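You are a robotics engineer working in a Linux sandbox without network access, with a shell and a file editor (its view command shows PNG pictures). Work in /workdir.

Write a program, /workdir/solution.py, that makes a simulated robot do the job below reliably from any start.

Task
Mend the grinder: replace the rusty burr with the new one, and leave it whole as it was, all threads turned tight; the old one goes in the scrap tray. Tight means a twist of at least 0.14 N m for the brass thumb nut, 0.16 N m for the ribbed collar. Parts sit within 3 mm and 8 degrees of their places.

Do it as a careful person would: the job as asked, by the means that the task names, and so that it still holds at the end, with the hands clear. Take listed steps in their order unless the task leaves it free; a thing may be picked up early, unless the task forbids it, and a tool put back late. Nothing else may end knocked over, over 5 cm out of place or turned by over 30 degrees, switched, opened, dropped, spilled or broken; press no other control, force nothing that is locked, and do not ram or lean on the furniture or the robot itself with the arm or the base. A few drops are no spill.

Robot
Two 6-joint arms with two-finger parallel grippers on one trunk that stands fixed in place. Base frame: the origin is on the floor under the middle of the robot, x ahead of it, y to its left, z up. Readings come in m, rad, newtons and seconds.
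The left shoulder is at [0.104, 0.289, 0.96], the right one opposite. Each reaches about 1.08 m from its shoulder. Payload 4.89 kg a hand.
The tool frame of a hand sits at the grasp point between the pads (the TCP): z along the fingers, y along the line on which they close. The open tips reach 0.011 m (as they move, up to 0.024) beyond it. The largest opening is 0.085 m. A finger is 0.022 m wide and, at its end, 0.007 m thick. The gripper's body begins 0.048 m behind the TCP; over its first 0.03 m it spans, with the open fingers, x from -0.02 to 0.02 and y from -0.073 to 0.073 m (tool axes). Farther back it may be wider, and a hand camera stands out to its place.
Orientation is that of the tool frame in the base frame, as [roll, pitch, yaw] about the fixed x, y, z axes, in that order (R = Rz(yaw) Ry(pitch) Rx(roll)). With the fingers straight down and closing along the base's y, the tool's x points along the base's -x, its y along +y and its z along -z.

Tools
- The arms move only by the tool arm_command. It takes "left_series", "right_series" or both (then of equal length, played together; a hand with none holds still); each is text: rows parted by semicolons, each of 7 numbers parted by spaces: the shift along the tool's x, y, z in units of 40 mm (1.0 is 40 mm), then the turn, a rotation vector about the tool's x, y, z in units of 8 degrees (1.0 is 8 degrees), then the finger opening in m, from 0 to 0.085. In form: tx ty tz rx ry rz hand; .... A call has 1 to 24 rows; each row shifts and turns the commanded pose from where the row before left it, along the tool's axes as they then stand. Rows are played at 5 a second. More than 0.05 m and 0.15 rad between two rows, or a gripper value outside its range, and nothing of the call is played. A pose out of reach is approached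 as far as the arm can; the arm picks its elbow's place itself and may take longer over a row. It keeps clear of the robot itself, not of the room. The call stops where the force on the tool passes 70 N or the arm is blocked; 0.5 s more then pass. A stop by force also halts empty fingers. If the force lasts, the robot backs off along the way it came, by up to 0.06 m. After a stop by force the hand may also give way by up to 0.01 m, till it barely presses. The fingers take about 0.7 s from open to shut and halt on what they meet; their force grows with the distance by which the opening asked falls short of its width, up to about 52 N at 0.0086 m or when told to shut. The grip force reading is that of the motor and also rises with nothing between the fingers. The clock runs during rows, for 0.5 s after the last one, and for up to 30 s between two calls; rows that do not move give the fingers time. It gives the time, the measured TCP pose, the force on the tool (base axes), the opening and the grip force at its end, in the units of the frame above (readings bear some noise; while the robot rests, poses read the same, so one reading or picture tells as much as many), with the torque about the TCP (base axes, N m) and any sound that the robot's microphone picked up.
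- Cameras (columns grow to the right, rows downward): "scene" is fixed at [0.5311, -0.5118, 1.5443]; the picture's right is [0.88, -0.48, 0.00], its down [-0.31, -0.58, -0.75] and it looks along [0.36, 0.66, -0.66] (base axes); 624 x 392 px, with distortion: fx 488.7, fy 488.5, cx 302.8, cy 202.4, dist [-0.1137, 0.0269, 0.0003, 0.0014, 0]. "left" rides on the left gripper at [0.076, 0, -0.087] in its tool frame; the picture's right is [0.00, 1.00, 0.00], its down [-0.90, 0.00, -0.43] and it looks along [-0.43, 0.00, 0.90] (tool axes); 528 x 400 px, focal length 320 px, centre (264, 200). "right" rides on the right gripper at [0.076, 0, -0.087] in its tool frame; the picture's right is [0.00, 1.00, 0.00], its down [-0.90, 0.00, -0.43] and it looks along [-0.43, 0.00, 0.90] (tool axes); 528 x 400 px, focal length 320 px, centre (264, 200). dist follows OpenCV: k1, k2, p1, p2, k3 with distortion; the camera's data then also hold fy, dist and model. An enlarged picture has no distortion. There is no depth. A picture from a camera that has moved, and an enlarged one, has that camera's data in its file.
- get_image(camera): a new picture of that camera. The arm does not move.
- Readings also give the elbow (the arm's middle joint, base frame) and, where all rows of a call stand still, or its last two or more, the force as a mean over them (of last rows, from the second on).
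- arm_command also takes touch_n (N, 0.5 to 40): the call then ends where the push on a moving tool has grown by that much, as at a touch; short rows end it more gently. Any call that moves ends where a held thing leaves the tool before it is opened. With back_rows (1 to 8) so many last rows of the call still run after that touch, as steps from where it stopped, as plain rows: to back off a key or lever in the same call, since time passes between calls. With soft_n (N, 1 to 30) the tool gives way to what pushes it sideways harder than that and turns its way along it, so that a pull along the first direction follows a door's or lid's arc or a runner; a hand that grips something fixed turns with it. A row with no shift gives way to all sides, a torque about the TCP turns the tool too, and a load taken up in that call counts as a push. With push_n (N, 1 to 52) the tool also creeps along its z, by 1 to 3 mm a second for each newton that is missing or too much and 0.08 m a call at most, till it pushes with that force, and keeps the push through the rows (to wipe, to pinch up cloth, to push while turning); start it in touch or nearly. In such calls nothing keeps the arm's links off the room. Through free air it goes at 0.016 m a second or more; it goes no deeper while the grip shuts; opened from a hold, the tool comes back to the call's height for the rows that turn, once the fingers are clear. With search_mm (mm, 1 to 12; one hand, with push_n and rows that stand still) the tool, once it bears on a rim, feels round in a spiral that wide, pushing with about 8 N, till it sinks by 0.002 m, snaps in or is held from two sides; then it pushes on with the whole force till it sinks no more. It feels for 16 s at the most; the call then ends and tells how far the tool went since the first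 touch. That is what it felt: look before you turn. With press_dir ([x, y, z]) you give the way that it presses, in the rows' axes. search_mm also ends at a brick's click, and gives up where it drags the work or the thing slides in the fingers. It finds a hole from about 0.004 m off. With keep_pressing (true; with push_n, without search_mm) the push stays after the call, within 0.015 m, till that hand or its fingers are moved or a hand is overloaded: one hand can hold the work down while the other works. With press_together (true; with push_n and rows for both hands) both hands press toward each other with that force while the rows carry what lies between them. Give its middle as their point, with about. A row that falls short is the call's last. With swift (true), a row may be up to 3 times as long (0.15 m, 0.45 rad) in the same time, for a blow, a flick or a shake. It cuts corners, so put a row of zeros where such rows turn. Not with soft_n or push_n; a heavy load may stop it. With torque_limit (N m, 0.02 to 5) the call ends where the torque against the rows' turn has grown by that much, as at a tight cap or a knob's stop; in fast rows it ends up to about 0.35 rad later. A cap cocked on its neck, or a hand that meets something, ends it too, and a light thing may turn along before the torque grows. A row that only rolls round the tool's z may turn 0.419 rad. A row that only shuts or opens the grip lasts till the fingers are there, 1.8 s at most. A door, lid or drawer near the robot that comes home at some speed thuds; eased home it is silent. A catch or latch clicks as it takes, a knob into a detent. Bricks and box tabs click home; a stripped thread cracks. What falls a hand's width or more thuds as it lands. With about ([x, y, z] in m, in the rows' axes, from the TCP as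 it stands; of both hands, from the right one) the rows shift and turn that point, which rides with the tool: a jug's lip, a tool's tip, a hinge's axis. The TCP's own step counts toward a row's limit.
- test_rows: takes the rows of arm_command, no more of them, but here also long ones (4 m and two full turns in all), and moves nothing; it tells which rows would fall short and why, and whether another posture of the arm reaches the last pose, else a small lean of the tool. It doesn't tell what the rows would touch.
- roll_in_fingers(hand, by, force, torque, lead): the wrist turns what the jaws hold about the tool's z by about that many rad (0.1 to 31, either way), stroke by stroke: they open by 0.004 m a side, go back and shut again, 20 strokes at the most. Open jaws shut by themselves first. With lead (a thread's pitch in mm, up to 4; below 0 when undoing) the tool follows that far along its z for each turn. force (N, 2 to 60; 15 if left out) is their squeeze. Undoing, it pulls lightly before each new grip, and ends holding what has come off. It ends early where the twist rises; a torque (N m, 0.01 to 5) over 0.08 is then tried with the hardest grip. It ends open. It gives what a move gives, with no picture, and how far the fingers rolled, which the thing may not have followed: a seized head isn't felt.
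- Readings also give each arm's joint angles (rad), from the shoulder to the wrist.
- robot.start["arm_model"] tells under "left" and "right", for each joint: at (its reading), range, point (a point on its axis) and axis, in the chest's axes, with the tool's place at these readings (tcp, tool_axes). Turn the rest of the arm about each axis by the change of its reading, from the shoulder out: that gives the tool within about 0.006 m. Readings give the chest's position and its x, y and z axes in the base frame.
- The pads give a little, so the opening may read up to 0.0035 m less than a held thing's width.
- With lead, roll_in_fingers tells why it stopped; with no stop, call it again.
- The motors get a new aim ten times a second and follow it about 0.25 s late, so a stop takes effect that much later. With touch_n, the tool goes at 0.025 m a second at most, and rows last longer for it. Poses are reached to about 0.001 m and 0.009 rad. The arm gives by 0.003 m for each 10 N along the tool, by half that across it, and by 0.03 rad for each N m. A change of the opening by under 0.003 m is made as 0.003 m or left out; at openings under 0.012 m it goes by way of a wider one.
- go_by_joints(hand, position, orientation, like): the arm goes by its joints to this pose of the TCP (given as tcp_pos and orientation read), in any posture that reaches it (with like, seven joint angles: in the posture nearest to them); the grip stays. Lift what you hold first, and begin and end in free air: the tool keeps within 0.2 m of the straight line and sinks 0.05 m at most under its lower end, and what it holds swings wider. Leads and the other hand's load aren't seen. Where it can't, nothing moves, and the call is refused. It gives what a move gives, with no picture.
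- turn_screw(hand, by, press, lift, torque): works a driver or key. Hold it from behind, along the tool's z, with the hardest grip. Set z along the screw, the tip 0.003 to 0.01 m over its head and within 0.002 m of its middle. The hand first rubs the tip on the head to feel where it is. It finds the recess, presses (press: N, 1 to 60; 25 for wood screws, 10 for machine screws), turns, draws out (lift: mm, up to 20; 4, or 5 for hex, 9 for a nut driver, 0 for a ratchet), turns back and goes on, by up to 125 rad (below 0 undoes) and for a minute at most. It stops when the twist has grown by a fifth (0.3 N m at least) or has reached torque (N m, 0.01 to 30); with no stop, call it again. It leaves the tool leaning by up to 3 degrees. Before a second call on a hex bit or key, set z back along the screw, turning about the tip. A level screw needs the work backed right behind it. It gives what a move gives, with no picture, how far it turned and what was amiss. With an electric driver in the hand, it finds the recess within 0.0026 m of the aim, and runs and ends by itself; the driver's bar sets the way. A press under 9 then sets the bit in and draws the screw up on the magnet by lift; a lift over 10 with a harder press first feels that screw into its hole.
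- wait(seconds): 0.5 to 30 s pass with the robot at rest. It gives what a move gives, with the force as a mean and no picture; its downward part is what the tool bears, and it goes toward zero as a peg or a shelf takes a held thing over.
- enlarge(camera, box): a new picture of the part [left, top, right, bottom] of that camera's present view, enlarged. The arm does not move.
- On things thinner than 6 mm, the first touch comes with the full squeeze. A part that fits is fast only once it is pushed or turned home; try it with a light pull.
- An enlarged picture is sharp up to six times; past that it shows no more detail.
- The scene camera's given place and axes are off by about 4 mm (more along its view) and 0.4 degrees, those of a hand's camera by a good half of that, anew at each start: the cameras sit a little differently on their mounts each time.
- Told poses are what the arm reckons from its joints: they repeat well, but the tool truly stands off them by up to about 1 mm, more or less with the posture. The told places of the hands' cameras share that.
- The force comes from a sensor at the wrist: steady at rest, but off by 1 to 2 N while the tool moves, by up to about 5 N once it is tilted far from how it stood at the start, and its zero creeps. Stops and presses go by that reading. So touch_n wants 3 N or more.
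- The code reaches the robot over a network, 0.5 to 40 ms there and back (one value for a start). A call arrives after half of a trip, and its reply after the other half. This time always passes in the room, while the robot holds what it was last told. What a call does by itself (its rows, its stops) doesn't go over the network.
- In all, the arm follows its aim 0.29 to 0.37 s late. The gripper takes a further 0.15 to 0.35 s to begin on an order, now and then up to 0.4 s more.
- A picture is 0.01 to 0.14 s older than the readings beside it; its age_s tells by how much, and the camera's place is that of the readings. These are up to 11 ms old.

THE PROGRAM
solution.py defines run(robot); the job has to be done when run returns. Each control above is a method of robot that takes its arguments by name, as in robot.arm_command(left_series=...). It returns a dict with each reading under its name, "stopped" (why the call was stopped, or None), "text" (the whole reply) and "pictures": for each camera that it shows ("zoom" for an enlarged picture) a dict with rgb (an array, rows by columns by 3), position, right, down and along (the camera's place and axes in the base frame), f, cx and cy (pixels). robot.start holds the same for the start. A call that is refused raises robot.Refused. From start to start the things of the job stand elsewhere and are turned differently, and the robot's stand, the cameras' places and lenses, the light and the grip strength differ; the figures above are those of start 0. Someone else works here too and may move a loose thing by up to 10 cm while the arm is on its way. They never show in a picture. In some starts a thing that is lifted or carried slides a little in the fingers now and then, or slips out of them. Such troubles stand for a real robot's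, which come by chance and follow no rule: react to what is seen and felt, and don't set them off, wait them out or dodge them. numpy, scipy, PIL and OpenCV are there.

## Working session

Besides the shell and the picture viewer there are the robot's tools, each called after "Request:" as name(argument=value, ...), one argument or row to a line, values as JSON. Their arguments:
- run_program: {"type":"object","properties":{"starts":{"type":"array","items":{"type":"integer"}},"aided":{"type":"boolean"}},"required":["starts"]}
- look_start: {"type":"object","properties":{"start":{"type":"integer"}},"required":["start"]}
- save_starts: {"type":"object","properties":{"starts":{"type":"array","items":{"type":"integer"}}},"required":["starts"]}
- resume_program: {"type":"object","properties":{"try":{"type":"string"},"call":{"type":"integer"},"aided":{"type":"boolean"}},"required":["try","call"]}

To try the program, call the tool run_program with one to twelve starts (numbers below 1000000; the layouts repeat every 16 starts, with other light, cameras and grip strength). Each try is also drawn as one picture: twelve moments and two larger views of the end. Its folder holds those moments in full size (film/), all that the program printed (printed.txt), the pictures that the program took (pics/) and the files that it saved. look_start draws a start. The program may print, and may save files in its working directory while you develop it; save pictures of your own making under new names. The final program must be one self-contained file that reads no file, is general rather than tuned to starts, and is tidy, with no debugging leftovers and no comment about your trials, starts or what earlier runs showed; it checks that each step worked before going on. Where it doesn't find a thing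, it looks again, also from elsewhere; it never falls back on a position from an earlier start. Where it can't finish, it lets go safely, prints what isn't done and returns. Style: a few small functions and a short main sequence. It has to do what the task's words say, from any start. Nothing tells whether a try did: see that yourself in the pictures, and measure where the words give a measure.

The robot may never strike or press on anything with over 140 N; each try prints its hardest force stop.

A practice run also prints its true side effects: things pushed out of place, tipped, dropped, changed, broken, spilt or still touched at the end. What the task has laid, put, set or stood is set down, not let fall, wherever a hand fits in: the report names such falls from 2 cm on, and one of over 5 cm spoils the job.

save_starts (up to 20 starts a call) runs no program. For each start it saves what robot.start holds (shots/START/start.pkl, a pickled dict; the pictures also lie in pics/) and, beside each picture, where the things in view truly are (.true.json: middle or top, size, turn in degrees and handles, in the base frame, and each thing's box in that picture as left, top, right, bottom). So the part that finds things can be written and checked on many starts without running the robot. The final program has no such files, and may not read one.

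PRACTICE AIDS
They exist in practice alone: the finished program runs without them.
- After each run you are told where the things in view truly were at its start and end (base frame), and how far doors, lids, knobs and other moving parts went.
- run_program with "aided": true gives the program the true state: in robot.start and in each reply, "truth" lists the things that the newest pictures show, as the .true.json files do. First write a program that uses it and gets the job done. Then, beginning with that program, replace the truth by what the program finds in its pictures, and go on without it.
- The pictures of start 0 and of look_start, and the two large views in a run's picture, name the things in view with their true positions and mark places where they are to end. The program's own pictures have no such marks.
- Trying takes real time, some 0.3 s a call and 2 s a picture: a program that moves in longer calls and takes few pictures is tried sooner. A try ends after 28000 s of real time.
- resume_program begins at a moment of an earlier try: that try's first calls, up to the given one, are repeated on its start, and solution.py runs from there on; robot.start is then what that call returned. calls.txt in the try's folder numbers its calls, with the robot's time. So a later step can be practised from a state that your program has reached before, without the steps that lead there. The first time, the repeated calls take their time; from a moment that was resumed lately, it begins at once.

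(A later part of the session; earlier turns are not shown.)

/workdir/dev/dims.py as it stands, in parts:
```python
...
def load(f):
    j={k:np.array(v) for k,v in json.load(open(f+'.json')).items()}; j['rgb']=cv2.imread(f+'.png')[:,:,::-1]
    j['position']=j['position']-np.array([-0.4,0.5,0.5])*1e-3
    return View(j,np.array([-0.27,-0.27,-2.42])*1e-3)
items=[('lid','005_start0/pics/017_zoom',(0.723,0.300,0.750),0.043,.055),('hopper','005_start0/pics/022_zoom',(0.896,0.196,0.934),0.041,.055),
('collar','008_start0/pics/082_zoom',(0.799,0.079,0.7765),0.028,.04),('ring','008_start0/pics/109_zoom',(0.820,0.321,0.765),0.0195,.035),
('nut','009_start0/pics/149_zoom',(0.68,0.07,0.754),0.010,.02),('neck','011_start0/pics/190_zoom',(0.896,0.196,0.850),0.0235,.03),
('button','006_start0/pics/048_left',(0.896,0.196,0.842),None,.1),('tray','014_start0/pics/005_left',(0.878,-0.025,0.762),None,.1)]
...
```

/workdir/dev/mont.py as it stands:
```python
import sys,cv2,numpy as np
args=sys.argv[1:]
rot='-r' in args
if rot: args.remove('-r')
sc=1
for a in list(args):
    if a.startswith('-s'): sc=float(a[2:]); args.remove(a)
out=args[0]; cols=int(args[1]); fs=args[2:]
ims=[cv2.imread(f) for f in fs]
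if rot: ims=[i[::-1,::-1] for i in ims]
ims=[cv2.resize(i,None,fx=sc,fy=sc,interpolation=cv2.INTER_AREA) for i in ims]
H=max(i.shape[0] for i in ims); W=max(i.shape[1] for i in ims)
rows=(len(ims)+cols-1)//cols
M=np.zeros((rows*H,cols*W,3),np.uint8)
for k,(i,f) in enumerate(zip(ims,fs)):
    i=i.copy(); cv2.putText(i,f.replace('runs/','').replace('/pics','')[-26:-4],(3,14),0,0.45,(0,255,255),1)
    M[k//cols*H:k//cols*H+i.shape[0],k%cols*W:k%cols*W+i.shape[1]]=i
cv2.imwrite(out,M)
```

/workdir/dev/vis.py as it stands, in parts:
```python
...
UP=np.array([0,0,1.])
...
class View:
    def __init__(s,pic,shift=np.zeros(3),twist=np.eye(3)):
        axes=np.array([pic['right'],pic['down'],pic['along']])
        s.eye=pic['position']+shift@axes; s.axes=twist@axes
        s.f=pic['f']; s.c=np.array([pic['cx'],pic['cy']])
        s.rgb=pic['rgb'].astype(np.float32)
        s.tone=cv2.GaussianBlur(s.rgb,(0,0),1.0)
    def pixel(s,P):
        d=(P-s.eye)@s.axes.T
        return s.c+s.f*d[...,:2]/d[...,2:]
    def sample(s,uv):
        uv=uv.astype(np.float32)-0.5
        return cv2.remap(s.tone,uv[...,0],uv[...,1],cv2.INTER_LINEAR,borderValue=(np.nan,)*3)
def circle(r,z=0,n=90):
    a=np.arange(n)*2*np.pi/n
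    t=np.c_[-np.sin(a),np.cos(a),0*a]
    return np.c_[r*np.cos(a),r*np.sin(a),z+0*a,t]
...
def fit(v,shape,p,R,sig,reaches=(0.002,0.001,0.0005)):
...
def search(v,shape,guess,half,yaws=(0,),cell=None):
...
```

View /workdir/dev/o.png

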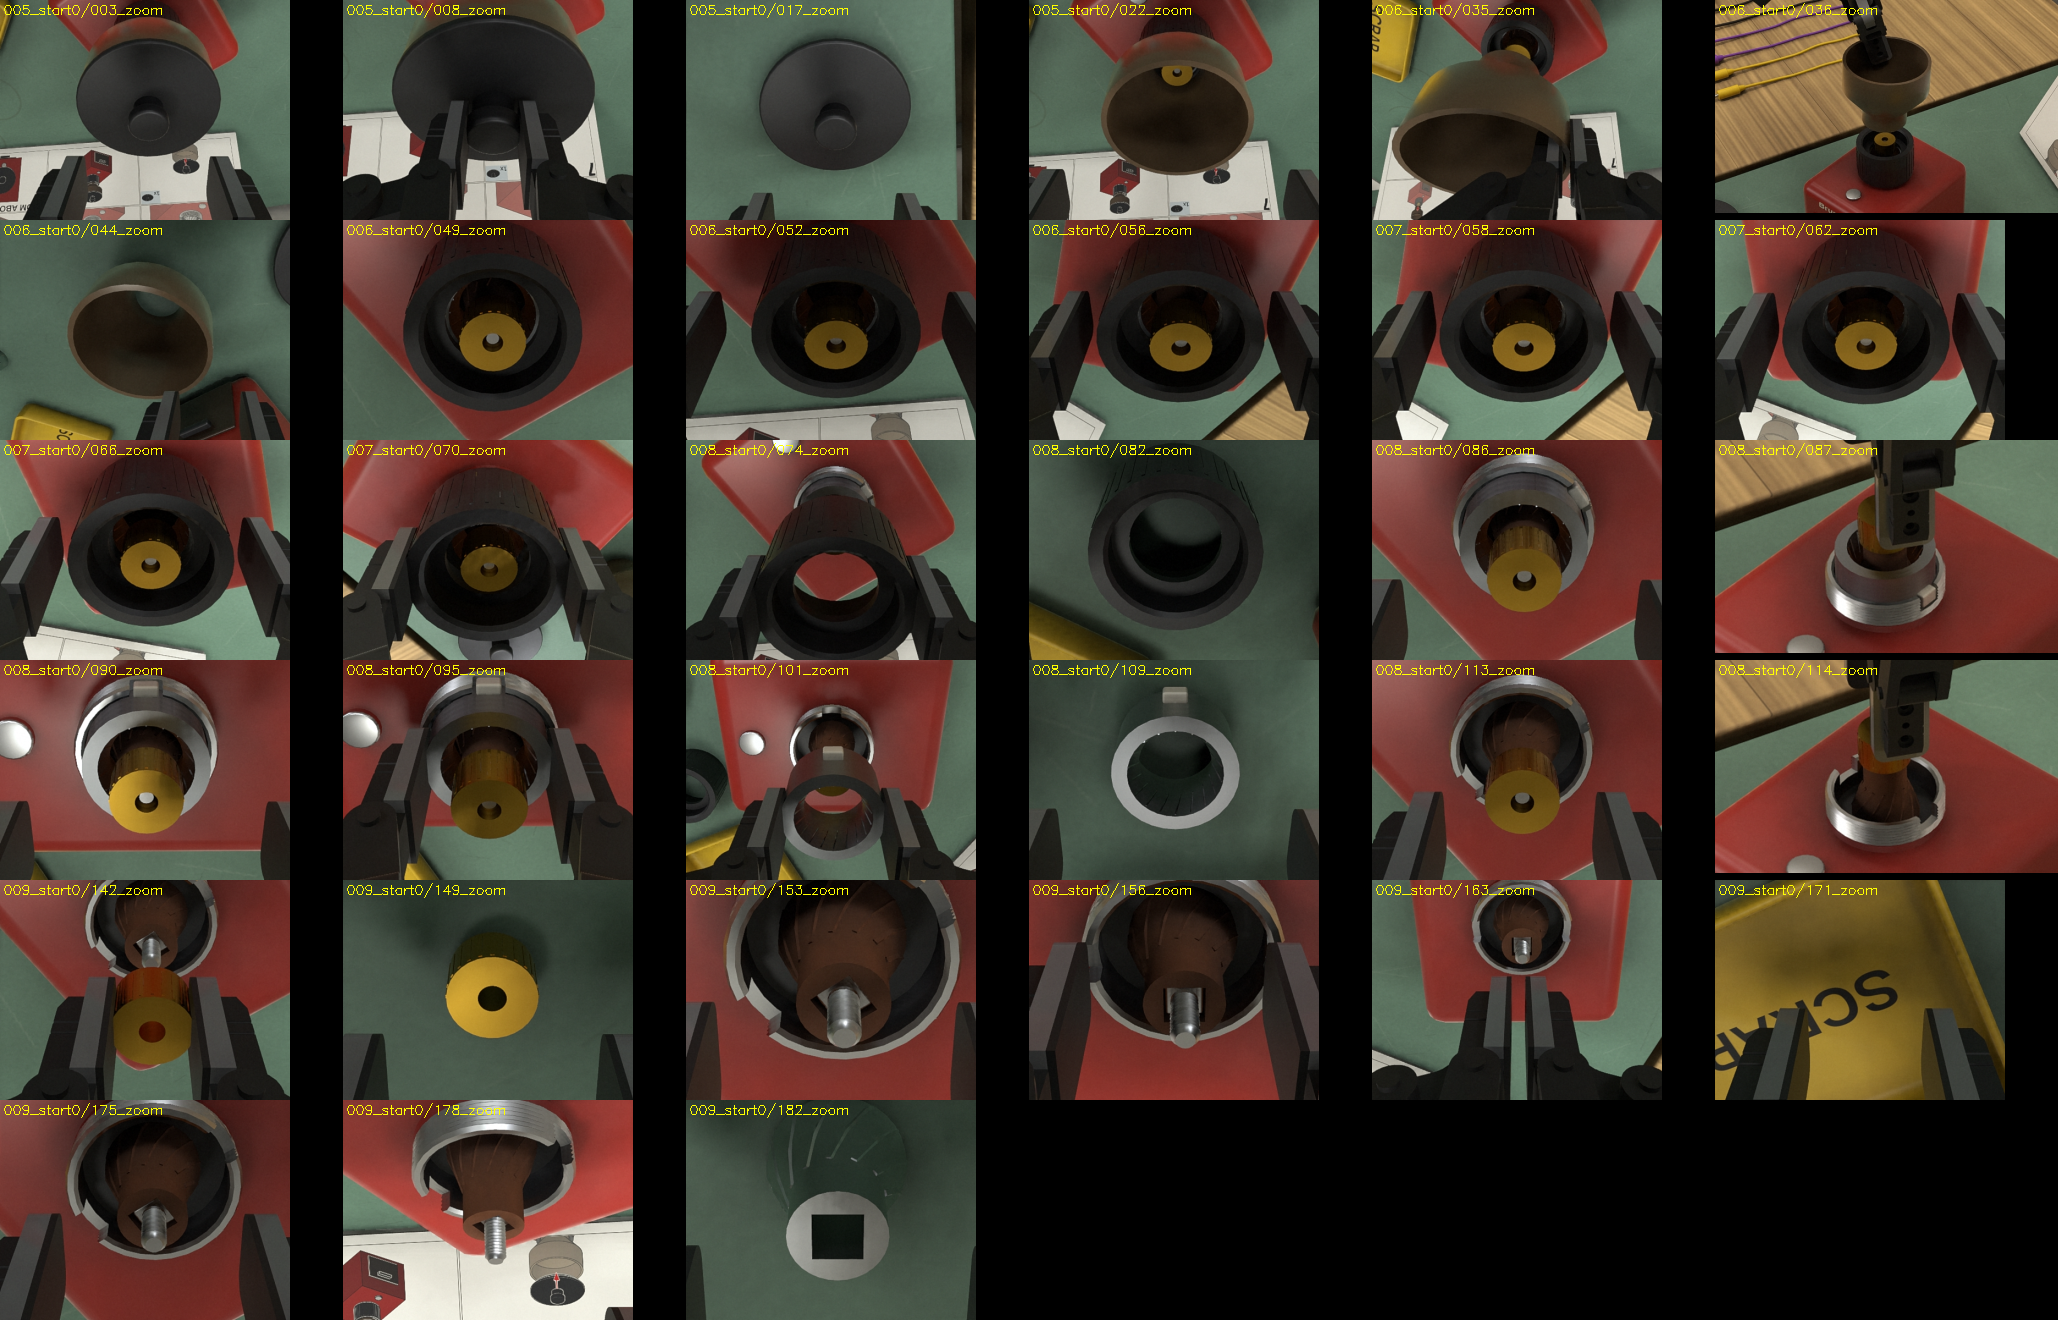

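```bash
cd /workdir; python3 dev/mont.py -s0.6 dev/o.png 6 runs/011_start0/pics/{186_left,189_left,190_zoom,192_left,193_zoom,200_left,203_left,205_zoom,215_left,217_zoom,226_left,228_left}.png runs/012_start0/pics/{237_left,244_left,253_left,268_left,271_left}.png runs/013_start0/pics/{273_left,299_left,311_left,314_left,328_left}.png runs/005_start0/pics/{007_left,026_left}.png; python3 - <<'E'
import json,glob,numpy as np
for s in range(16):
    T={t['name']:t for t in json.load(open(glob.glob(f'shots/{s}/pics/*scene.true.json')[0]))['things']}
    for c in ('left','right'):
        for t in json.load(open(glob.glob(f'shots/{s}/pics/*{c}.true.json')[0]))['things']: T.setdefault(t['name'],t)
    g=T['hopper lid']; b=T.get('new burr'); tr=T.get('scrap')
    print(s,'G',g['centre'][:2],g['yaw'],T['coffee grinder']['yaw'],T.get('ribbed collar',{}).get('yaw'),'B',b and (b['centre'][:2],b['yaw']),'T',tr and (tr['top'][:2],tr['yaw']),[k for k in T if k not in('hopper lid','new burr','scrap','coffee grinder','bean hopper','ribbed collar')])
E
```

```text
0 G [0.896, 0.196] -70.0 -70.0 -70.0 B ([0.739, -0.005], -120.0) T ([0.878, -0.025], -46.0) []
1 G [0.853, 0.271] -83.0 -83.0 -83.0 B ([0.803, 0.032], 155.0) T ([0.913, 0.081], -109.0) ['yellow plug']
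2 G [0.803, 0.004] -94.0 -94.0 -94.0 B ([0.957, -0.079], 21.0) T ([0.94, -0.2], -90.0) ['yellow carton', 'green tape roll', 'spares box left lid wing']
3 G [0.651, 0.032] -115.0 -115.0 -115.0 B ([0.785, 0.119], 25.0) T ([0.79, -0.15], -90.0) []
4 G [0.881, 0.075] -107.0 -107.0 -107.0 B ([0.721, -0.055], -44.0) T ([0.841, -0.179], -156.0) []
5 G [0.817, 0.124] -120.0 -120.0 -120.0 B ([0.894, -0.015], 9.0) T ([0.808, -0.121], 104.0) []
6 G [0.728, 0.238] -137.0 -137.0 -137.0 B ([0.581, 0.049], 144.0) T ([0.79, 0.0], -90.0) ['yellow plug', 'yellow carton', 'purple plug']
7 G [0.828, 0.254] -112.0 -112.0 -112.0 B ([0.63, -0.073], 139.0) T ([0.722, -0.004], -92.0) ['yellow carton', 'scrap tray']
8 G [0.912, 0.177] -139.0 -139.0 -139.0 B ([0.765, 0.08], 9.0) T ([0.864, -0.084], -152.0) ['yellow plug', 'purple plug']
9 G [0.85, 0.18] -63.0 -63.0 -63.0 B ([0.821, -0.022], -157.0) T ([0.969, -0.035], 28.0) []
10 G [0.71, 0.076] -38.0 -38.0 -38.0 B ([0.887, -0.046], -64.0) T ([0.84, -0.15], -90.0) ['yellow carton', 'green tape roll', 'yellow plug', 'purple plug', 'orange carton', 'scrap tray', 'black plug', 'spares box lid flap']
11 G [0.759, 0.139] -70.0 -70.0 -70.0 B ([0.702, 0.014], 65.0) T ([0.79, -0.05], -90.0) ['yellow plug']
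12 G [0.809, 0.193] -100.0 -100.0 -100.0 B ([0.715, -0.043], -92.0) T ([0.854, -0.055], 177.0) []
13 G [0.856, 0.076] -87.0 -87.0 -87.0 B ([0.686, -0.175], 118.0) T ([0.657, 0.075], 162.0) ['yellow carton', 'green tape roll']
14 G [0.893, 0.258] -34.0 -34.0 -34.0 B ([0.769, 0.205], -162.0) T ([0.89, 0.0], -90.0) []
15 G [0.854, 0.15] -158.0 -158.0 -158.0 B ([0.736, 0.096], -40.0) T ([0.818, -0.05], 75.0) []
```

View /workdir/dev/o.png

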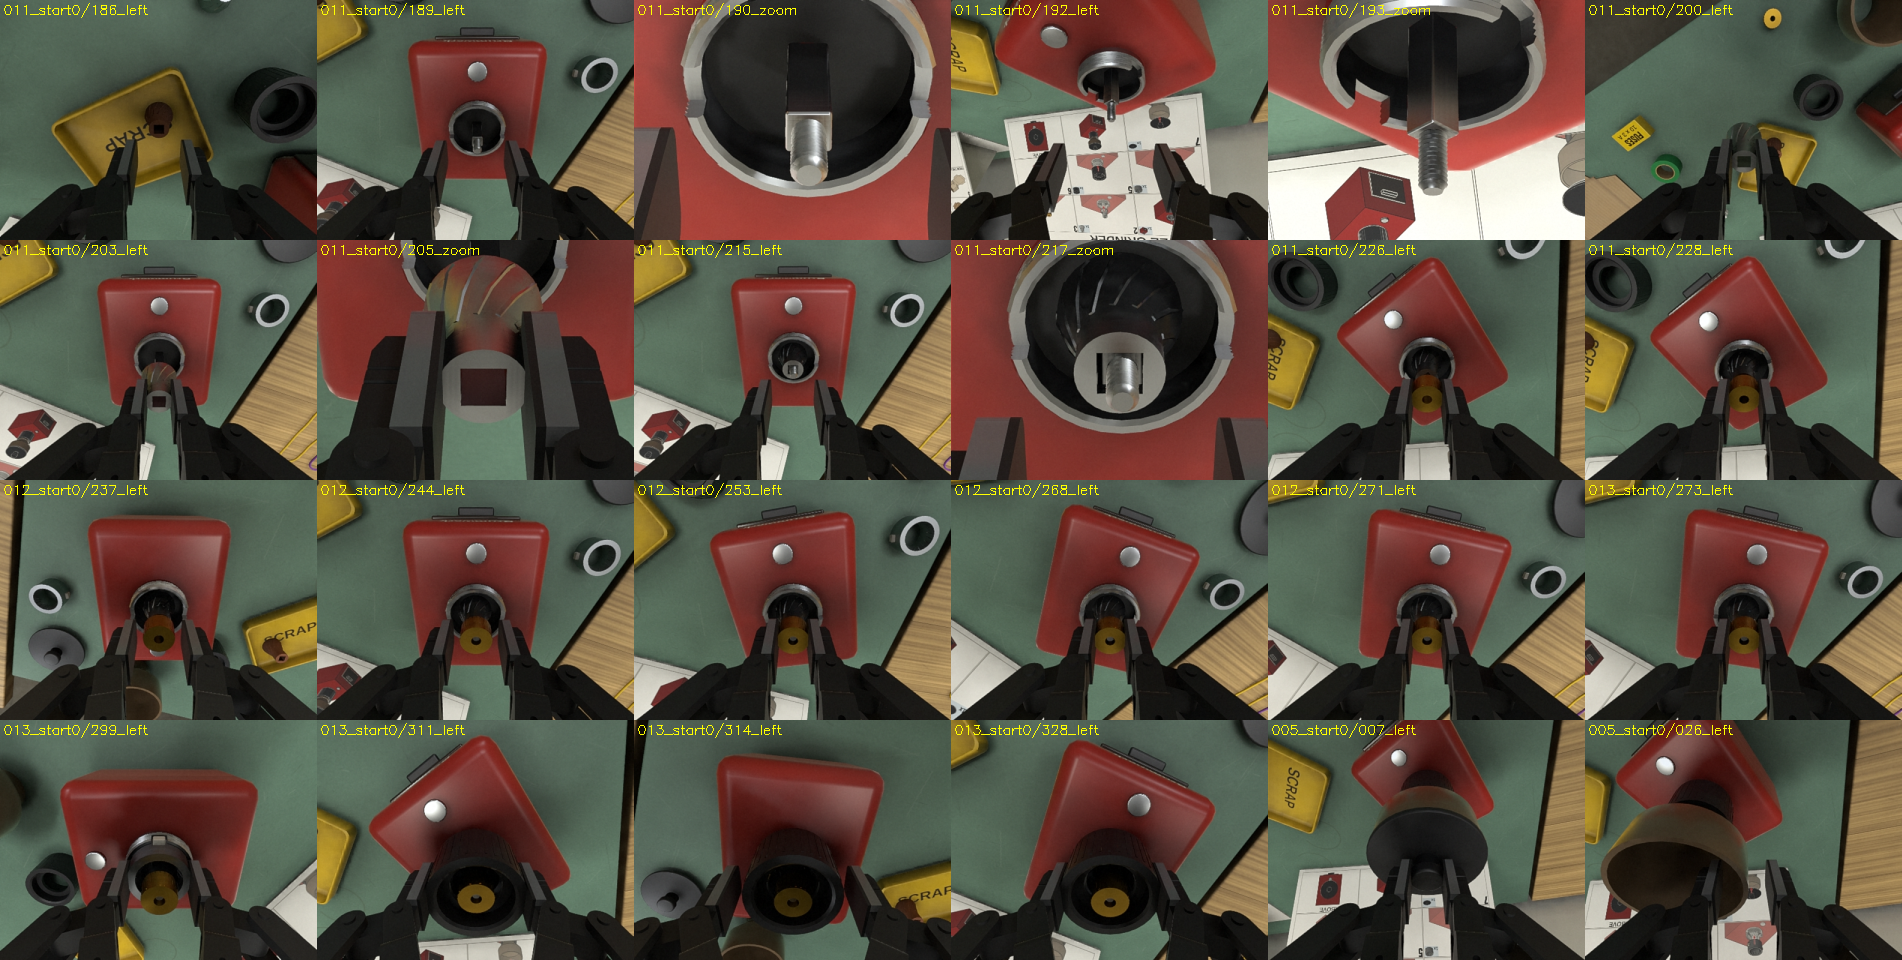

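```bash
cd /workdir; cat > dev/dims2.py <<'E'
import sys; sys.path.insert(0,'dev')
from vis import *
import json
np.set_printoptions(precision=2,suppress=True,linewidth=170)
def load(f):
    j={k:np.array(v) for k,v in json.load(open(f+'.json')).items()}; j['rgb']=cv2.imread(f+'.png')[:,:,::-1]
    j['position']=j['position']-np.array([-0.4,0.5,0.5])*1e-3
    return View(j,np.array([-0.27,-0.27,-2.42])*1e-3)
G=(0.896,0.196)
items=[('lid','005_start0/pics/003_zoom',(*G,0.936),[0.043]),('lid','005_start0/pics/017_zoom',(0.723,0.300,0.749),[0.043]),('knob','005_start0/pics/017_zoom',(0.723,0.300,0.768),[0.0105]),
('hopper','005_start0/pics/022_zoom',(*G,0.934),[0.041,.038]),
('collarG','006_start0/pics/049_zoom',(*G,0.876),[0.028,.022]),('collarG','006_start0/pics/052_zoom',(*G,0.876),[0.028,.022]),
('collar','008_start0/pics/082_zoom',(0.799,0.079,0.777),[0.028,.022]),
('ringG','008_start0/pics/090_zoom',(*G,0.860),[0.020,.015]),('ring','008_start0/pics/109_zoom',(0.820,0.321,0.765),[0.020,.015]),
('nutG','006_start0/pics/049_zoom',(*G,0.879),[0.0104,.0032]),('nutG','008_start0/pics/090_zoom',(*G,0.879),[0.0104,.0032]),
('nut','009_start0/pics/149_zoom',(0.68,0.07,0.754),[0.0104,.0032]),('neck','011_start0/pics/190_zoom',(*G,0.850),[0.0217,.0202])]
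ims=[]
for name,f,p,rs in items:
    v=load('runs/'+f); p=np.array(p); r=rs[0]
    best=None
    for k in np.arange(0.95,1.06,0.01):
        sh=np.vstack([circle(q*k) for q in rs]); sc,pp,_=search(v,sh,p,0.002,cell=r/60)
        if best is None or sc>best[0]: best=(sc,pp,k,sh)
    sc,p,k,sh=best
    p,R,q,_=fit(v,sh,p,np.eye(3),[.01,.01,1e-5,1e-5,1e-5,1e-5],(.001,.0005))
    rr=np.arange(0.001,r*1.2,0.00005); a=np.arange(180)*np.pi/90
    prof=v.sample(v.pixel(p+rr[None,:,None]*np.c_[np.cos(a),np.sin(a),0*a][:,None]))
    g=np.nanmedian(np.linalg.norm(prof[:,2:]-prof[:,:-2],axis=2),0)
    pk=[(round(rr[i+1]*1e3,2),round(float(g[i]),1)) for i in range(3,len(g)-3) if g[i]==g[max(0,i-6):i+7].max() and g[i]>0.6]
    print(name,p*1000,round(k,2),round(float(sc),2),round(q,2),[(float(a),b) for a,b in pk])
    # polar picture
    rr=np.linspace(0,r*1.3,200); a=np.arange(480)*np.pi/240
    im=np.nan_to_num(v.sample(v.pixel(p+rr[:,None,None]*np.c_[np.cos(a),np.sin(a),0*a][None])))[:,:,::-1]
    im=(255*(im/255)**0.5).astype(np.uint8).copy(); cv2.putText(im,name,(3,14),0,0.5,(0,255,255)); ims.append(im)
ims+=[ims[0]*0]*(-len(ims)%4)
cv2.imwrite('dev/o.png',np.vstack([np.hstack(ims[i:i+4]) for i in range(0,len(ims),4)]))
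E
python3 dev/dims2.py; grep -n roll_in runs/013_start0/calls.txt | cut -c1-220; cut -c1-330 runs/012_start0/printed.txt | head -50
```

```text
lid [894.59 197.31 936.  ] 0.99 0.97 0.39 [(7.1, 1.3), (42.6, 5.7)]
lid [722.81 300.58 749.  ] 1.01 0.98 0.52 [(8.3, 0.8), (42.1, 1.9), (43.15, 5.7)]
knob [722.5  300.96 768.  ] 0.98 0.6 0.8 [(10.25, 2.3), (11.15, 1.7)]
hopper [895.69 197.21 934.  ] 1.01 0.91 0.58 [(38.6, 5.9), (41.65, 3.7)]
collarG [895.68 196.85 876.  ] 1.02 0.81 0.34 [(1.7, 7.6), (2.25, 13.9), (3.3, 0.9), (12.2, 1.5), (14.05, 0.8), (22.0, 2.8), (23.8, 2.3), (29.05, 7.4)]
collarG [894.77 197.07 876.  ] 1.01 0.74 0.23 [(2.45, 0.7), (21.9, 3.1), (29.45, 2.8)]
collar [798.73  80.06 777.  ] 1.02 0.8 0.34 [(15.05, 0.6), (15.55, 0.6), (22.35, 4.3), (23.6, 0.8), (24.1, 0.8), (29.35, 3.1)]
ringG [895.94 196.11 860.  ] 1.02 0.71 0.76 [(2.05, 0.9), (3.35, 0.8), (4.1, 0.8), (5.35, 0.9), (6.75, 1.0), (7.35, 0.9), (8.45, 1.8), (9.65, 1.6), (11.6, 0.8), (13.05, 0.7), (13.75, 0.8), (15.35, 26.7), (20.4, 21.1)]
ring [819.92 320.64 765.  ] 1.02 0.98 0.99 [(15.35, 36.8), (20.4, 25.8)]
nutG [896.06 196.68 879.  ] 1.0 0.94 0.88 [(2.05, 2.5), (3.25, 20.2), (10.55, 20.9)]
nutG [895.95 196.19 879.  ] 1.0 0.91 0.85 [(1.65, 2.2), (2.25, 1.9), (3.3, 30.6), (4.45, 0.6), (5.6, 0.6), (10.5, 17.0)]
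nut [679.9   70.26 754.  ] 1.01 0.99 1.0 [(3.3, 54.3), (10.5, 34.0)]
neck [896.18 197.9  850.  ] 1.04 0.62 0.37 [(1.25, 0.6), (2.75, 0.8), (4.35, 2.5), (5.3, 0.9), (5.85, 0.8), (7.05, 0.6), (8.0, 0.7), (8.65, 0.7), (9.95, 0.6), (10.75, 0.6), (11.75, 0.7), (12.15, 0.7), (14.4, 0.6), (14.8, 0.6), (19.45, 1.3), (21.05, 3.1), (22.8, 7.3), (23.75, 0.8), (24.75, 0.7), (25.2, 0.7)]
45:45 76.7 s roll_in_fingers
48:48 115.0 s roll_in_fingers
51:51 154.5 s roll_in_fingers
54:54 179.0 s roll_in_fingers
97:97 267.8 s roll_in_fingers
99:99 294.5 s roll_in_fingers
101:101 330.1 s roll_in_fingers
103:103 365.6 s roll_in_fingers
105:105 401.2 s roll_in_fingers
107:107 437.2 s roll_in_fingers
109:109 456.1 s roll_in_fingers
195:195 557.0 s roll_in_fingers
197:197 576.2 s roll_in_fingers
199:199 594.9 s roll_in_fingers
202:202 658.4 s roll_in_fingers
204:204 717.3 s roll_in_fingers
269:269 868.1 s roll_in_fingers
271:271 892.0 s roll_in_fingers
roll t 658.4 p [0.8965, 0.1965, 0.8914] o [-3.131, 0.002, 0.366] F [0.2, 1.3, -0.5] T [-0.18, 0.04, -0.01] op 0.0312 ff 0.0 stop  {'fingers rolled': 15.708, 'strokes': 6}
    >> ['fingers rolled: 15.708', 'strokes: 6']
    T brass thumb nut ([0.896, 0.196, 0.874], 140.0, 0)
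roll t 717.3 p [0.8963, 0.1965, 0.891] o [3.135, -0.012, -2.782] F [-0.1, 1.7, -0.3] T [-0.23, 0.0, -0.01] op 0.0312 ff 0.0 stop the twist at the wrist rose to the torque asked for {'fingers rolled': 10.228, 'strokes': 6}
    >> ['fingers rolled: 10.228', 'strokes: 6', 'stopped: the twist at the wrist rose to the torque asked for']
    T brass thumb nut ([0.896, 0.196, 0.872], -100.0, 0)
open t 718.9 p [0.8963, 0.1965, 0.891] o [3.135, -0.012, -2.782] F [-0.2, 1.6, -0.3] T [-0.23, -0.02, -0.01] op 0.0312 ff 0.0 stop  {}
shut t 721.9 p [0.8963, 0.1965, 0.891] o [3.137, -0.012, -2.782] F [-1.0, 2.3, 0.4] T [-0.27, -0.05, -0.02] op 0.0204 ff 51.9 stop  {}
twist t 723.4 p [0.8963, 0.1965, 0.891] o [3.136, -0.011, -2.812] F [-0.9, 2.1, 0.0] T [-0.4, 0.02, 0.16] op 0.0204 ff 52.1 stop  {}
twist t 724.9 p [0.8963, 0.1966, 0.891] o [3.138, -0.01, -2.843] F [-0.2, 0.5, -0.5] T [-0.13, -0.08, 0.17] op 0.0204 ff 52.1 stop  {}
twist t 726.4 p [0.8963, 0.1966, 0.891] o [3.138, -0.011, -2.881] F [0.1, 2.5, 0.2] T [-0.26, 0.13, 0.26] op 0.0204 ff 52.4 stop  {}
twist t 727.9 p [0.8963, 0.1966, 0.891] o [3.138, -0.011, -2.911] F [0.1, 1.3, -0.2] T [-0.39, 0.06, 0.23] op 0.0208 ff 52.0 stop  {}
twist t 729.4 p [0.8964, 0.1966, 0.8909] o [3.138, -0.01, -2.949] F [0.2, 2.0, 0.0] T [-0.15, 0.07, 0.28] op 0.0208 ff 51.9 stop  {}
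    T brass thumb nut ([0.896, 0.196, 0.872], -102.0, 0)
undo t 731.0 p [0.8963, 0.1966, 0.8909] o [3.14, -0.01, -2.925] F [-0.3, 1.9, -0.7] T [-0.35, -0.01, 0.03] op 0.0208 ff 51.8 stop  {}
undo t 732.5 p [0.8963, 0.1966, 0.8909] o [3.14, -0.011, -2.888] F [-0.2, 1.2, -0.7] T [0.01, 0.0, 0.02] op 0.0204 ff 51.4 stop  {}
undo t 734.0 p [0.8963, 0.1966, 0.8909] o [3.141, -0.01, -2.854] F [0.3, 0.4, -0.9] T [-0.14, -0.04, -0.12] op 0.0204 ff 51.4 stop  {}
undo t 735.5 p [0.8963, 0.1966, 0.8909] o [3.136, -0.007, -2.82] F [0.8, 1.0, -0.1] T [-0.2, 0.13, -0.15] op 0.0204 ff 51.7 stop  {}
undo t 737.0 p [0.8963, 0.1965, 0.8909] o [3.136, -0.007, -2.789] F [-0.1, 1.3, -0.5] T [-0.02, -0.06, -0.15] op 0.0204 ff 52.0 stop  {}
undo t 738.5 p [0.8963, 0.1965, 0.8909] o [3.134, -0.011, -2.756] F [0.8, 0.2, -0.4] T [-0.06, -0.03, -0.2] op 0.0204 ff 52.0 stop  {}
undo t 740.0 p [0.8963, 0.1965, 0.8908] o [3.136, -0.01, -2.721] F [0.4, 1.5, -0.6] T [-0.14, 0.07, -0.2] op 0.0204 ff 52.4 stop  {}
undo t 741.5 p [0.8963, 0.1965, 0.8908] o [3.138, -0.01, -2.686] F [-0.2, 1.6, -0.3] T [-0.21, 0.12, -0.18] op 0.0204 ff 52.1 stop  {}
undo t 743.0 p [0.8963, 0.1965, 0.8908] o [3.138, -0.01, -2.646] F [-1.0, 1.2, 0.1] T [-0.08, 0.02, -0.17] op 0.0204 ff 51.4 stop  {}
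undo t 744.5 p [0.8964, 0.1965, 0.8908] o [3.136, -0.014, -2.615] F [-1.6, 2.4, -0.6] T [-0.34, -0.11, -0.13] op 0.0204 ff 52.8 stop  {}
undo t 746.0 p [0.8963, 0.1965, 0.8908] o [3.135, -0.009, -2.576] F [0.9, 0.7, -0.6] T [-0.11, -0.03, -0.14] op 0.0204 ff 51.8 stop  {}
undo t 747.5 p [0.8963, 0.1965, 0.8908] o [3.137, -0.009, -2.543] F [-0.3, 1.3, -0.2] T [-0.2, -0.11, -0.1] op 0.0204 ff 52.0 stop  {}
undo t 749.0 p [0.8964, 0.1965, 0.8908] o [3.134, -0.012, -2.51] F [-2.0, 1.7, -0.4] T [-0.3, -0.1, -0.06] op 0.0204 ff 51.7 stop  {}
undo t 750.5 p [0.8963, 0.1965, 0.8908] o [3.135, -0.009, -2.469] F [-0.4, 0.7, -0.1] T [-0.1, -0.02, -0.08] op 0.0204 ff 52.1 stop  {}
    T brass thumb nut ([0.896, 0.196, 0.872], -85.0, 0)
limit t 751.8 p [0.8965, 0.1966, 0.8909] o [3.135, -0.011, -2.592] F [0.0, 2.0, 0.0] T [-0.24, 0.06, -0.19] op 0.0204 ff 51.9 stop stopped in row 3 (left hand): the torque grew by the amount asked; the commanded pose is n {'stopped in row 3 (left hand)': 'the torque grew by the amount asked; the commanded pose is now the measure
    >> ["left joints allow a turn about the tool's z of: [3.665, -2.269]", 'stopped in row 3 (left hand): the torque grew by the amount asked; the commanded pose is now the measured one']
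 t 753.4 p [0.8965, 0.1966, 0.8909] o [3.135, -0.011, -2.579] F [0.7, 1.8, -0.2] T [-0.2, 0.05, -0.06] op 0.0204 ff 51.9 stop  {}
    T brass thumb nut ([0.896, 0.196, 0.872], -88.0, 0)
```

View /workdir/dev/o.png

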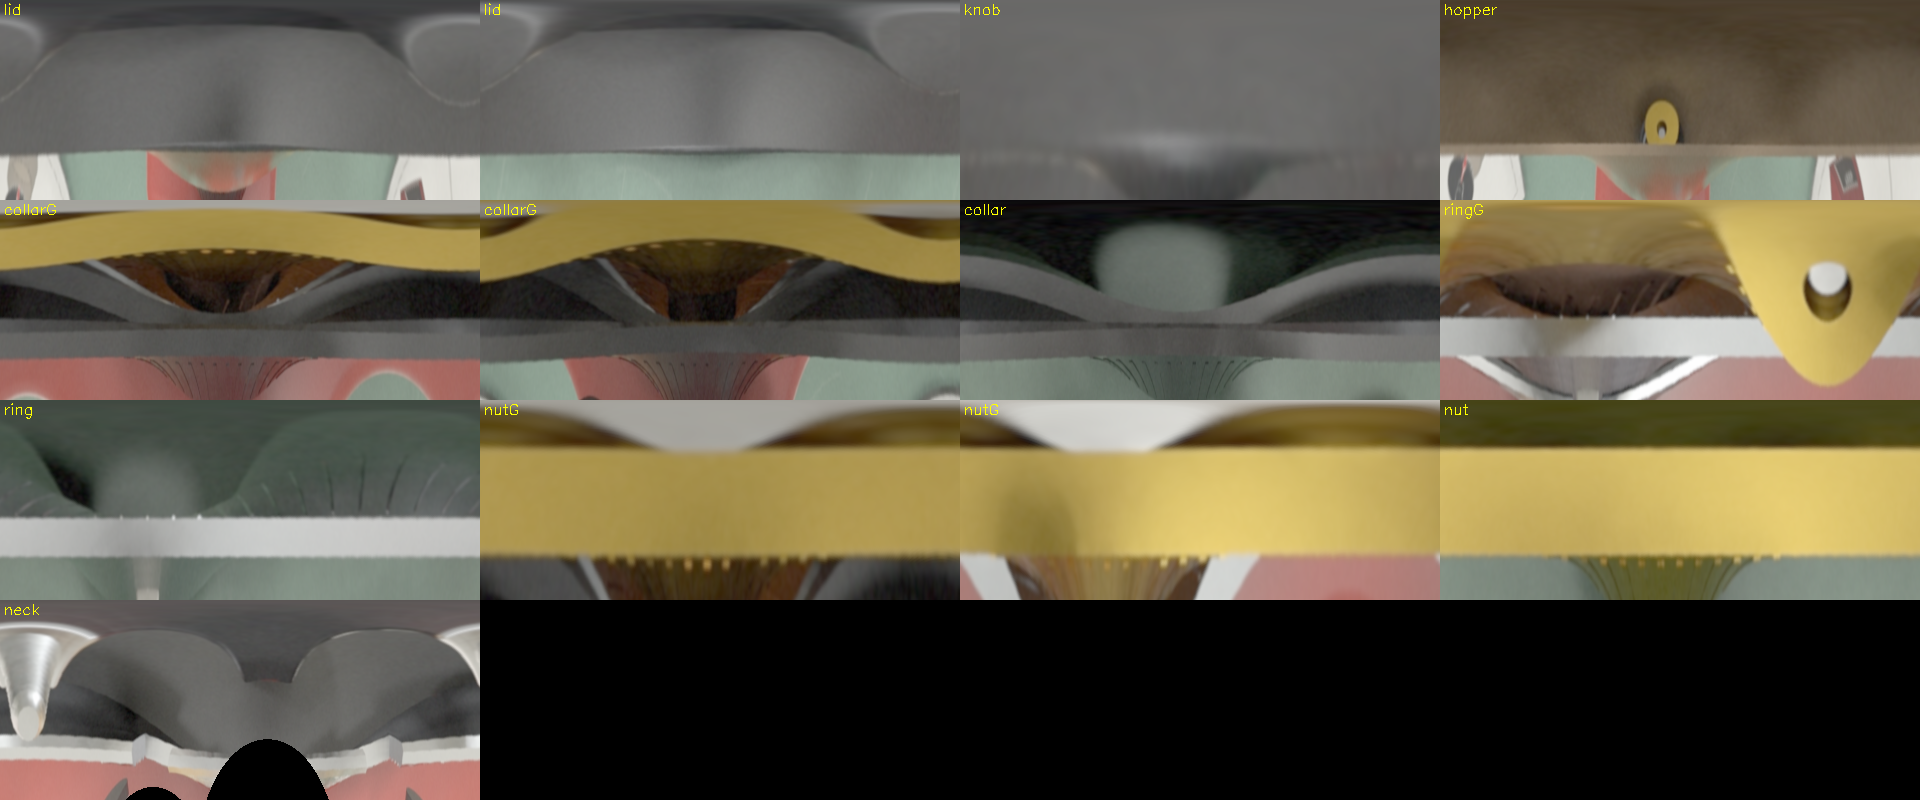

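```bash
cd /workdir; cat > dev/dims3.py <<'E'
import sys; sys.path.insert(0,'dev')
from vis import *
import json
from scipy.ndimage import maximum_filter
np.set_printoptions(precision=2,suppress=True,linewidth=170)
def load(f):
    j={k:np.array(v) for k,v in json.load(open('runs/'+f+'.json')).items()}; j['rgb']=cv2.imread('runs/'+f+'.png')[:,:,::-1]
    j['position']=j['position']-np.array([-0.4,0.5,0.5])*1e-3
    return View(j,np.array([-0.27,-0.27,-2.42])*1e-3)
nut=np.vstack([circle(.0105),circle(.0033,n=30)])
def axis(v,g=(0.896,0.1965,0.879)):
    sc,p,_=search(v,nut,np.array(g),0.003); p,R,q,_=fit(v,nut,p,np.eye(3),[.01,.01,.01,1e-5,1e-5,1e-5],(.001,.0005)); print('  nut',p*1e3,round(q,2)); return p
def rz(v,c,rr,zz):
    a=np.arange(180)*np.pi/90; d=np.c_[np.cos(a),np.sin(a),0*a]
    P=c+rr[None,:,None,None]*d[None,None]+zz[:,None,None,None]*UP
    sh=P.shape; P=P.reshape(-1,180,3)
    g=np.linalg.norm(np.nan_to_num(v.sample(v.pixel(P+d*1.2e-4))-v.sample(v.pixel(P-d*1.2e-4))),axis=2)
    return (g/(g+4)).mean(1).reshape(sh[:2])
sets={'collar':(['006_start0/pics/049_zoom','006_start0/pics/052_zoom','006_start0/pics/056_zoom'],(19,32),(860,880),None),
'neck':(['008_start0/pics/113_zoom','008_start0/pics/090_zoom'],(17,30),(835,855),None),
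'neck2':(['011_start0/pics/190_zoom','009_start0/pics/153_zoom','009_start0/pics/175_zoom','011_start0/pics/217_zoom'],(17,30),(835,855),(0.896,0.1966)),
'ring':(['008_start0/pics/086_zoom','008_start0/pics/090_zoom'],(12,25),(845,865),None),
'hopper':(['005_start0/pics/022_zoom'],(33,46),(925,945),(0.8957,0.1969)),
'lid':(['005_start0/pics/003_zoom'],(33,46),(925,945),(0.8957,0.1969)),}
ims=[]
for k,(fs,(r0,r1),(z0,z1),c) in sets.items():
    rr=np.arange(r0,r1,0.1)*1e-3; zz=np.arange(z0,z1,0.2)*1e-3; M=0
    for f in fs:
        v=load(f); cc=np.r_[axis(v)[:2] if c is None else c,0]; M=M+rz(v,cc,rr,zz)/len(fs)
    pk=np.argwhere((M==maximum_filter(M,(9,5)))&(M>0.6*M.max()))
    print(k,[(round(float(rr[j]*1e3),1),round(float(zz[i]*1e3),1),round(float(M[i,j]),2)) for i,j in pk])
    im=cv2.resize((M/M.max()*255).astype(np.uint8)[::-1],(390,600),interpolation=cv2.INTER_NEAREST); cv2.putText(im,f'{k} r{r0}-{r1} z{z0}-{z1}',(3,14),0,0.5,255); ims.append(im)
cv2.imwrite('dev/o.png',cv2.resize(np.hstack(ims),None,fx=.8,fy=.8))
E
python3 dev/dims3.py; python3 - <<'E'
import pickle
d=pickle.load(open('/workdir/runs/014_start0/data.pkl','rb'))
print([l['keys'] for l in d['log'][:2]]); print(list(d['start'])); print(d['start']['arm_model']['left']); print({k:(v if k!='rgb' else v.shape) for k,v in d['start']['pictures']['scene'].items()})
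E
```

```text
  nut [895.8  196.74 879.35] 0.98
  nut [895.6  196.92 879.25] 0.99
  nut [895.3  197.07 879.1 ] 0.98
collar [(22.3, 875.0, 0.59), (28.7, 876.4, 0.75), (23.8, 876.6, 0.54)]
  nut [896.07 196.78 878.62] 0.94
  nut [895.92 196.26 879.02] 0.94
neck [(19.0, 835.0, 0.4), (20.7, 835.4, 0.49), (23.8, 835.6, 0.6), (22.6, 837.6, 0.47), (21.8, 839.0, 0.5), (24.7, 840.0, 0.65), (21.1, 841.0, 0.51), (19.6, 841.8, 0.44), (23.2, 843.2, 0.53), (20.3, 843.6, 0.5), (22.2, 844.0, 0.54), (24.7, 844.0, 0.53), (24.7, 845.8, 0.54), (21.1, 846.2, 0.61), (24.3, 847.0, 0.61), (20.9, 848.0, 0.58), (23.6, 848.6, 0.64), (21.8, 848.8, 0.66), (20.4, 852.2, 0.4), (22.9, 852.8, 0.53)]
neck2 [(20.0, 835.6, 0.32), (23.3, 836.2, 0.32), (21.3, 836.4, 0.36), (20.8, 837.4, 0.36), (19.9, 838.8, 0.33), (21.3, 839.4, 0.37), (23.1, 840.2, 0.34), (18.8, 840.4, 0.36), (20.6, 840.8, 0.36), (25.4, 841.0, 0.4), (22.3, 841.6, 0.37), (24.8, 841.8, 0.4), (19.8, 843.0, 0.4), (21.6, 843.2, 0.38), (23.1, 844.2, 0.46), (20.2, 845.2, 0.39), (19.9, 845.4, 0.39), (22.3, 846.4, 0.47), (23.6, 846.4, 0.48), (25.4, 846.4, 0.43), (21.9, 847.0, 0.47), (24.7, 847.8, 0.44), (22.8, 848.0, 0.49), (24.4, 848.2, 0.44), (21.4, 848.4, 0.53), (20.0, 848.6, 0.42), (22.6, 850.4, 0.53), (19.2, 851.0, 0.4), (21.8, 851.6, 0.54), (19.7, 852.2, 0.44), (18.8, 853.4, 0.42), (20.2, 854.0, 0.46), (17.8, 854.8, 0.4)]
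  nut [896.23 197.41 877.97] 0.92
  nut [895.92 196.26 879.02] 0.94
ring [(22.6, 845.0, 0.49), (21.1, 845.8, 0.55), (24.2, 846.4, 0.57), (20.6, 846.8, 0.54), (21.9, 848.6, 0.58), (23.7, 848.6, 0.61), (12.2, 851.4, 0.51), (22.9, 852.8, 0.55), (22.8, 854.0, 0.55), (14.5, 856.6, 0.5), (21.4, 857.4, 0.51), (15.3, 859.6, 0.74), (20.4, 859.6, 0.68), (21.2, 862.6, 0.44)]
hopper [(38.6, 934.0, 0.78), (41.6, 934.0, 0.69), (39.5, 936.4, 0.6)]
lid [(43.1, 935.2, 0.8), (42.3, 936.8, 0.76)]
[['stopped', 'text', 'taken', 'truth', 'pictures'], ['stopped', 'text', '4.00 times; it has an f, cx and cy of its own', 'truth', 'pictures']]
['stopped', 'text', 'time', 'left_tcp_pos', 'left_orientation', 'left_contact_force', 'left_wrist_torque', 'left_opening', 'left_finger_force', 'left_joint angles', 'left_elbow', 'right_tcp_pos', 'right_orientation', 'right_contact_force', 'right_wrist_torque', 'right_opening', 'right_finger_force', 'right_joint angles', 'right_elbow', 'chest position', 'chest axes', 'truth', 'pictures', 'arm_model']
{'at': [-0.32777, 0.048, 0.0, 1.52629, 1.57394, 1.57097, -0.3269], 'range': [[-2.96706, 2.96706], [-1.65806, 1.95477], [0.0, 0.0], [0.03491, 2.86234], [-1.15192, 4.76475], [-2.96706, 2.96706], [-3.05433, 3.05433]], 'point': [[0.06, 0.42, 0.0], [0.1044, 0.2893, 0.0], [0.1044, 0.2893, 0.0], [0.0815, 0.4199, 0.4245], [0.4527, 0.5461, 0.4232], [0.4936, 0.4259, 0.4232], [0.5882, 0.4581, 0.3232]], 'axis': [[0.0, 0.0, -1.0], [-0.3219, 0.9468, 0.0], [0.0, 0.0, 0.0], [-0.3219, 0.9468, 0.0], [0.3219, -0.9468, 0.0], [0.9468, 0.3219, -0.0003], [0.0003, 0.0, 1.0]], 'slides': [False, False, False, False, False, False, False], 'tcp': [0.5882, 0.4581, 0.1811], 'tool_axes': [[-1.0, -0.0008, 0.0003], [-0.0008, 1.0, 0.0], [-0.0003, 0.0, -1.0]]}
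{'position': array([ 0.5311, -0.5118,  1.5443]), 'right': array([ 0.8794, -0.4761,  0.    ]), 'down': array([-0.3145, -0.581 , -0.7506]), 'along': array([ 0.3574,  0.6601, -0.6607]), 'f': 488.7, 'cx': 302.8, 'cy': 202.4, 'fy': 488.5, 'dist': array([-0.1137,  0.0269,  0.0003,  0.0014,  0.    ]), 'model': 'radial', 'age_s': 0.118, 'rgb': (392, 624, 3)}
```

View /workdir/dev/o.png

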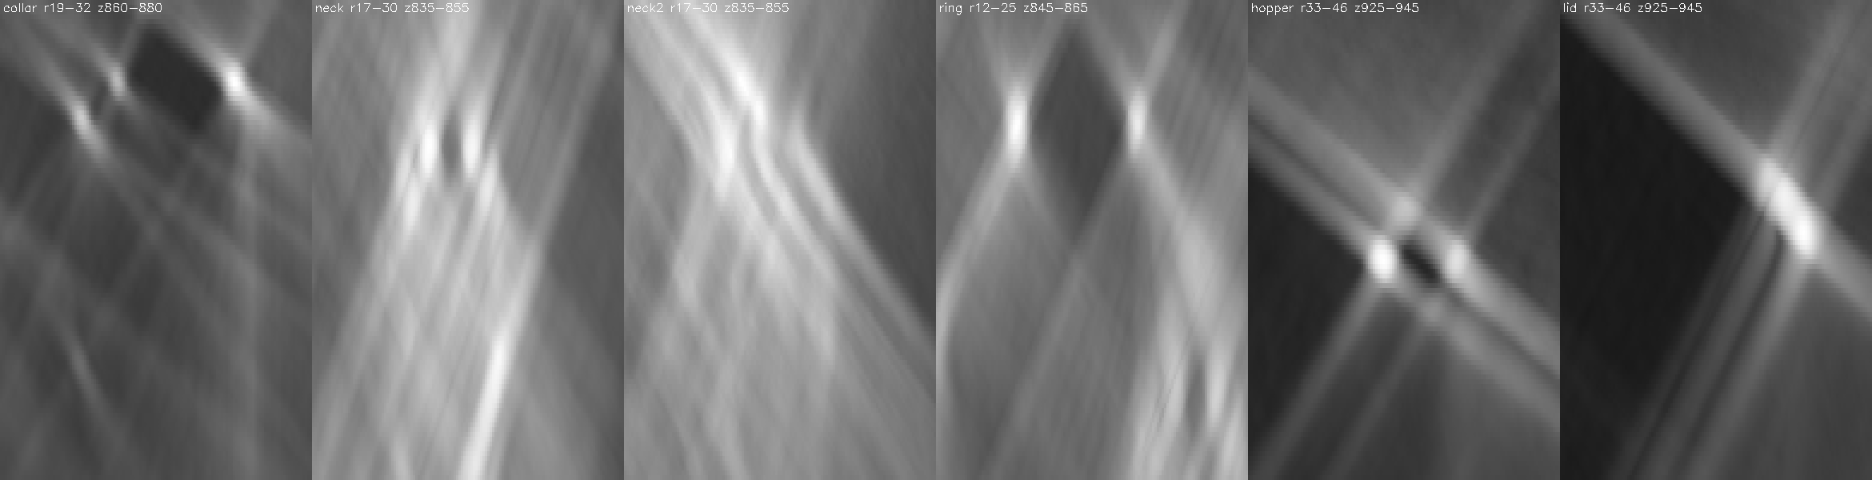

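```bash
cd /workdir; python3 dev/mont.py -s1.2 dev/o.png 3 runs/011_start0/pics/{190_zoom,193_zoom,217_zoom,205_zoom}.png runs/009_start0/pics/{156_zoom,175_zoom}.png
```

```text
(no output)
```

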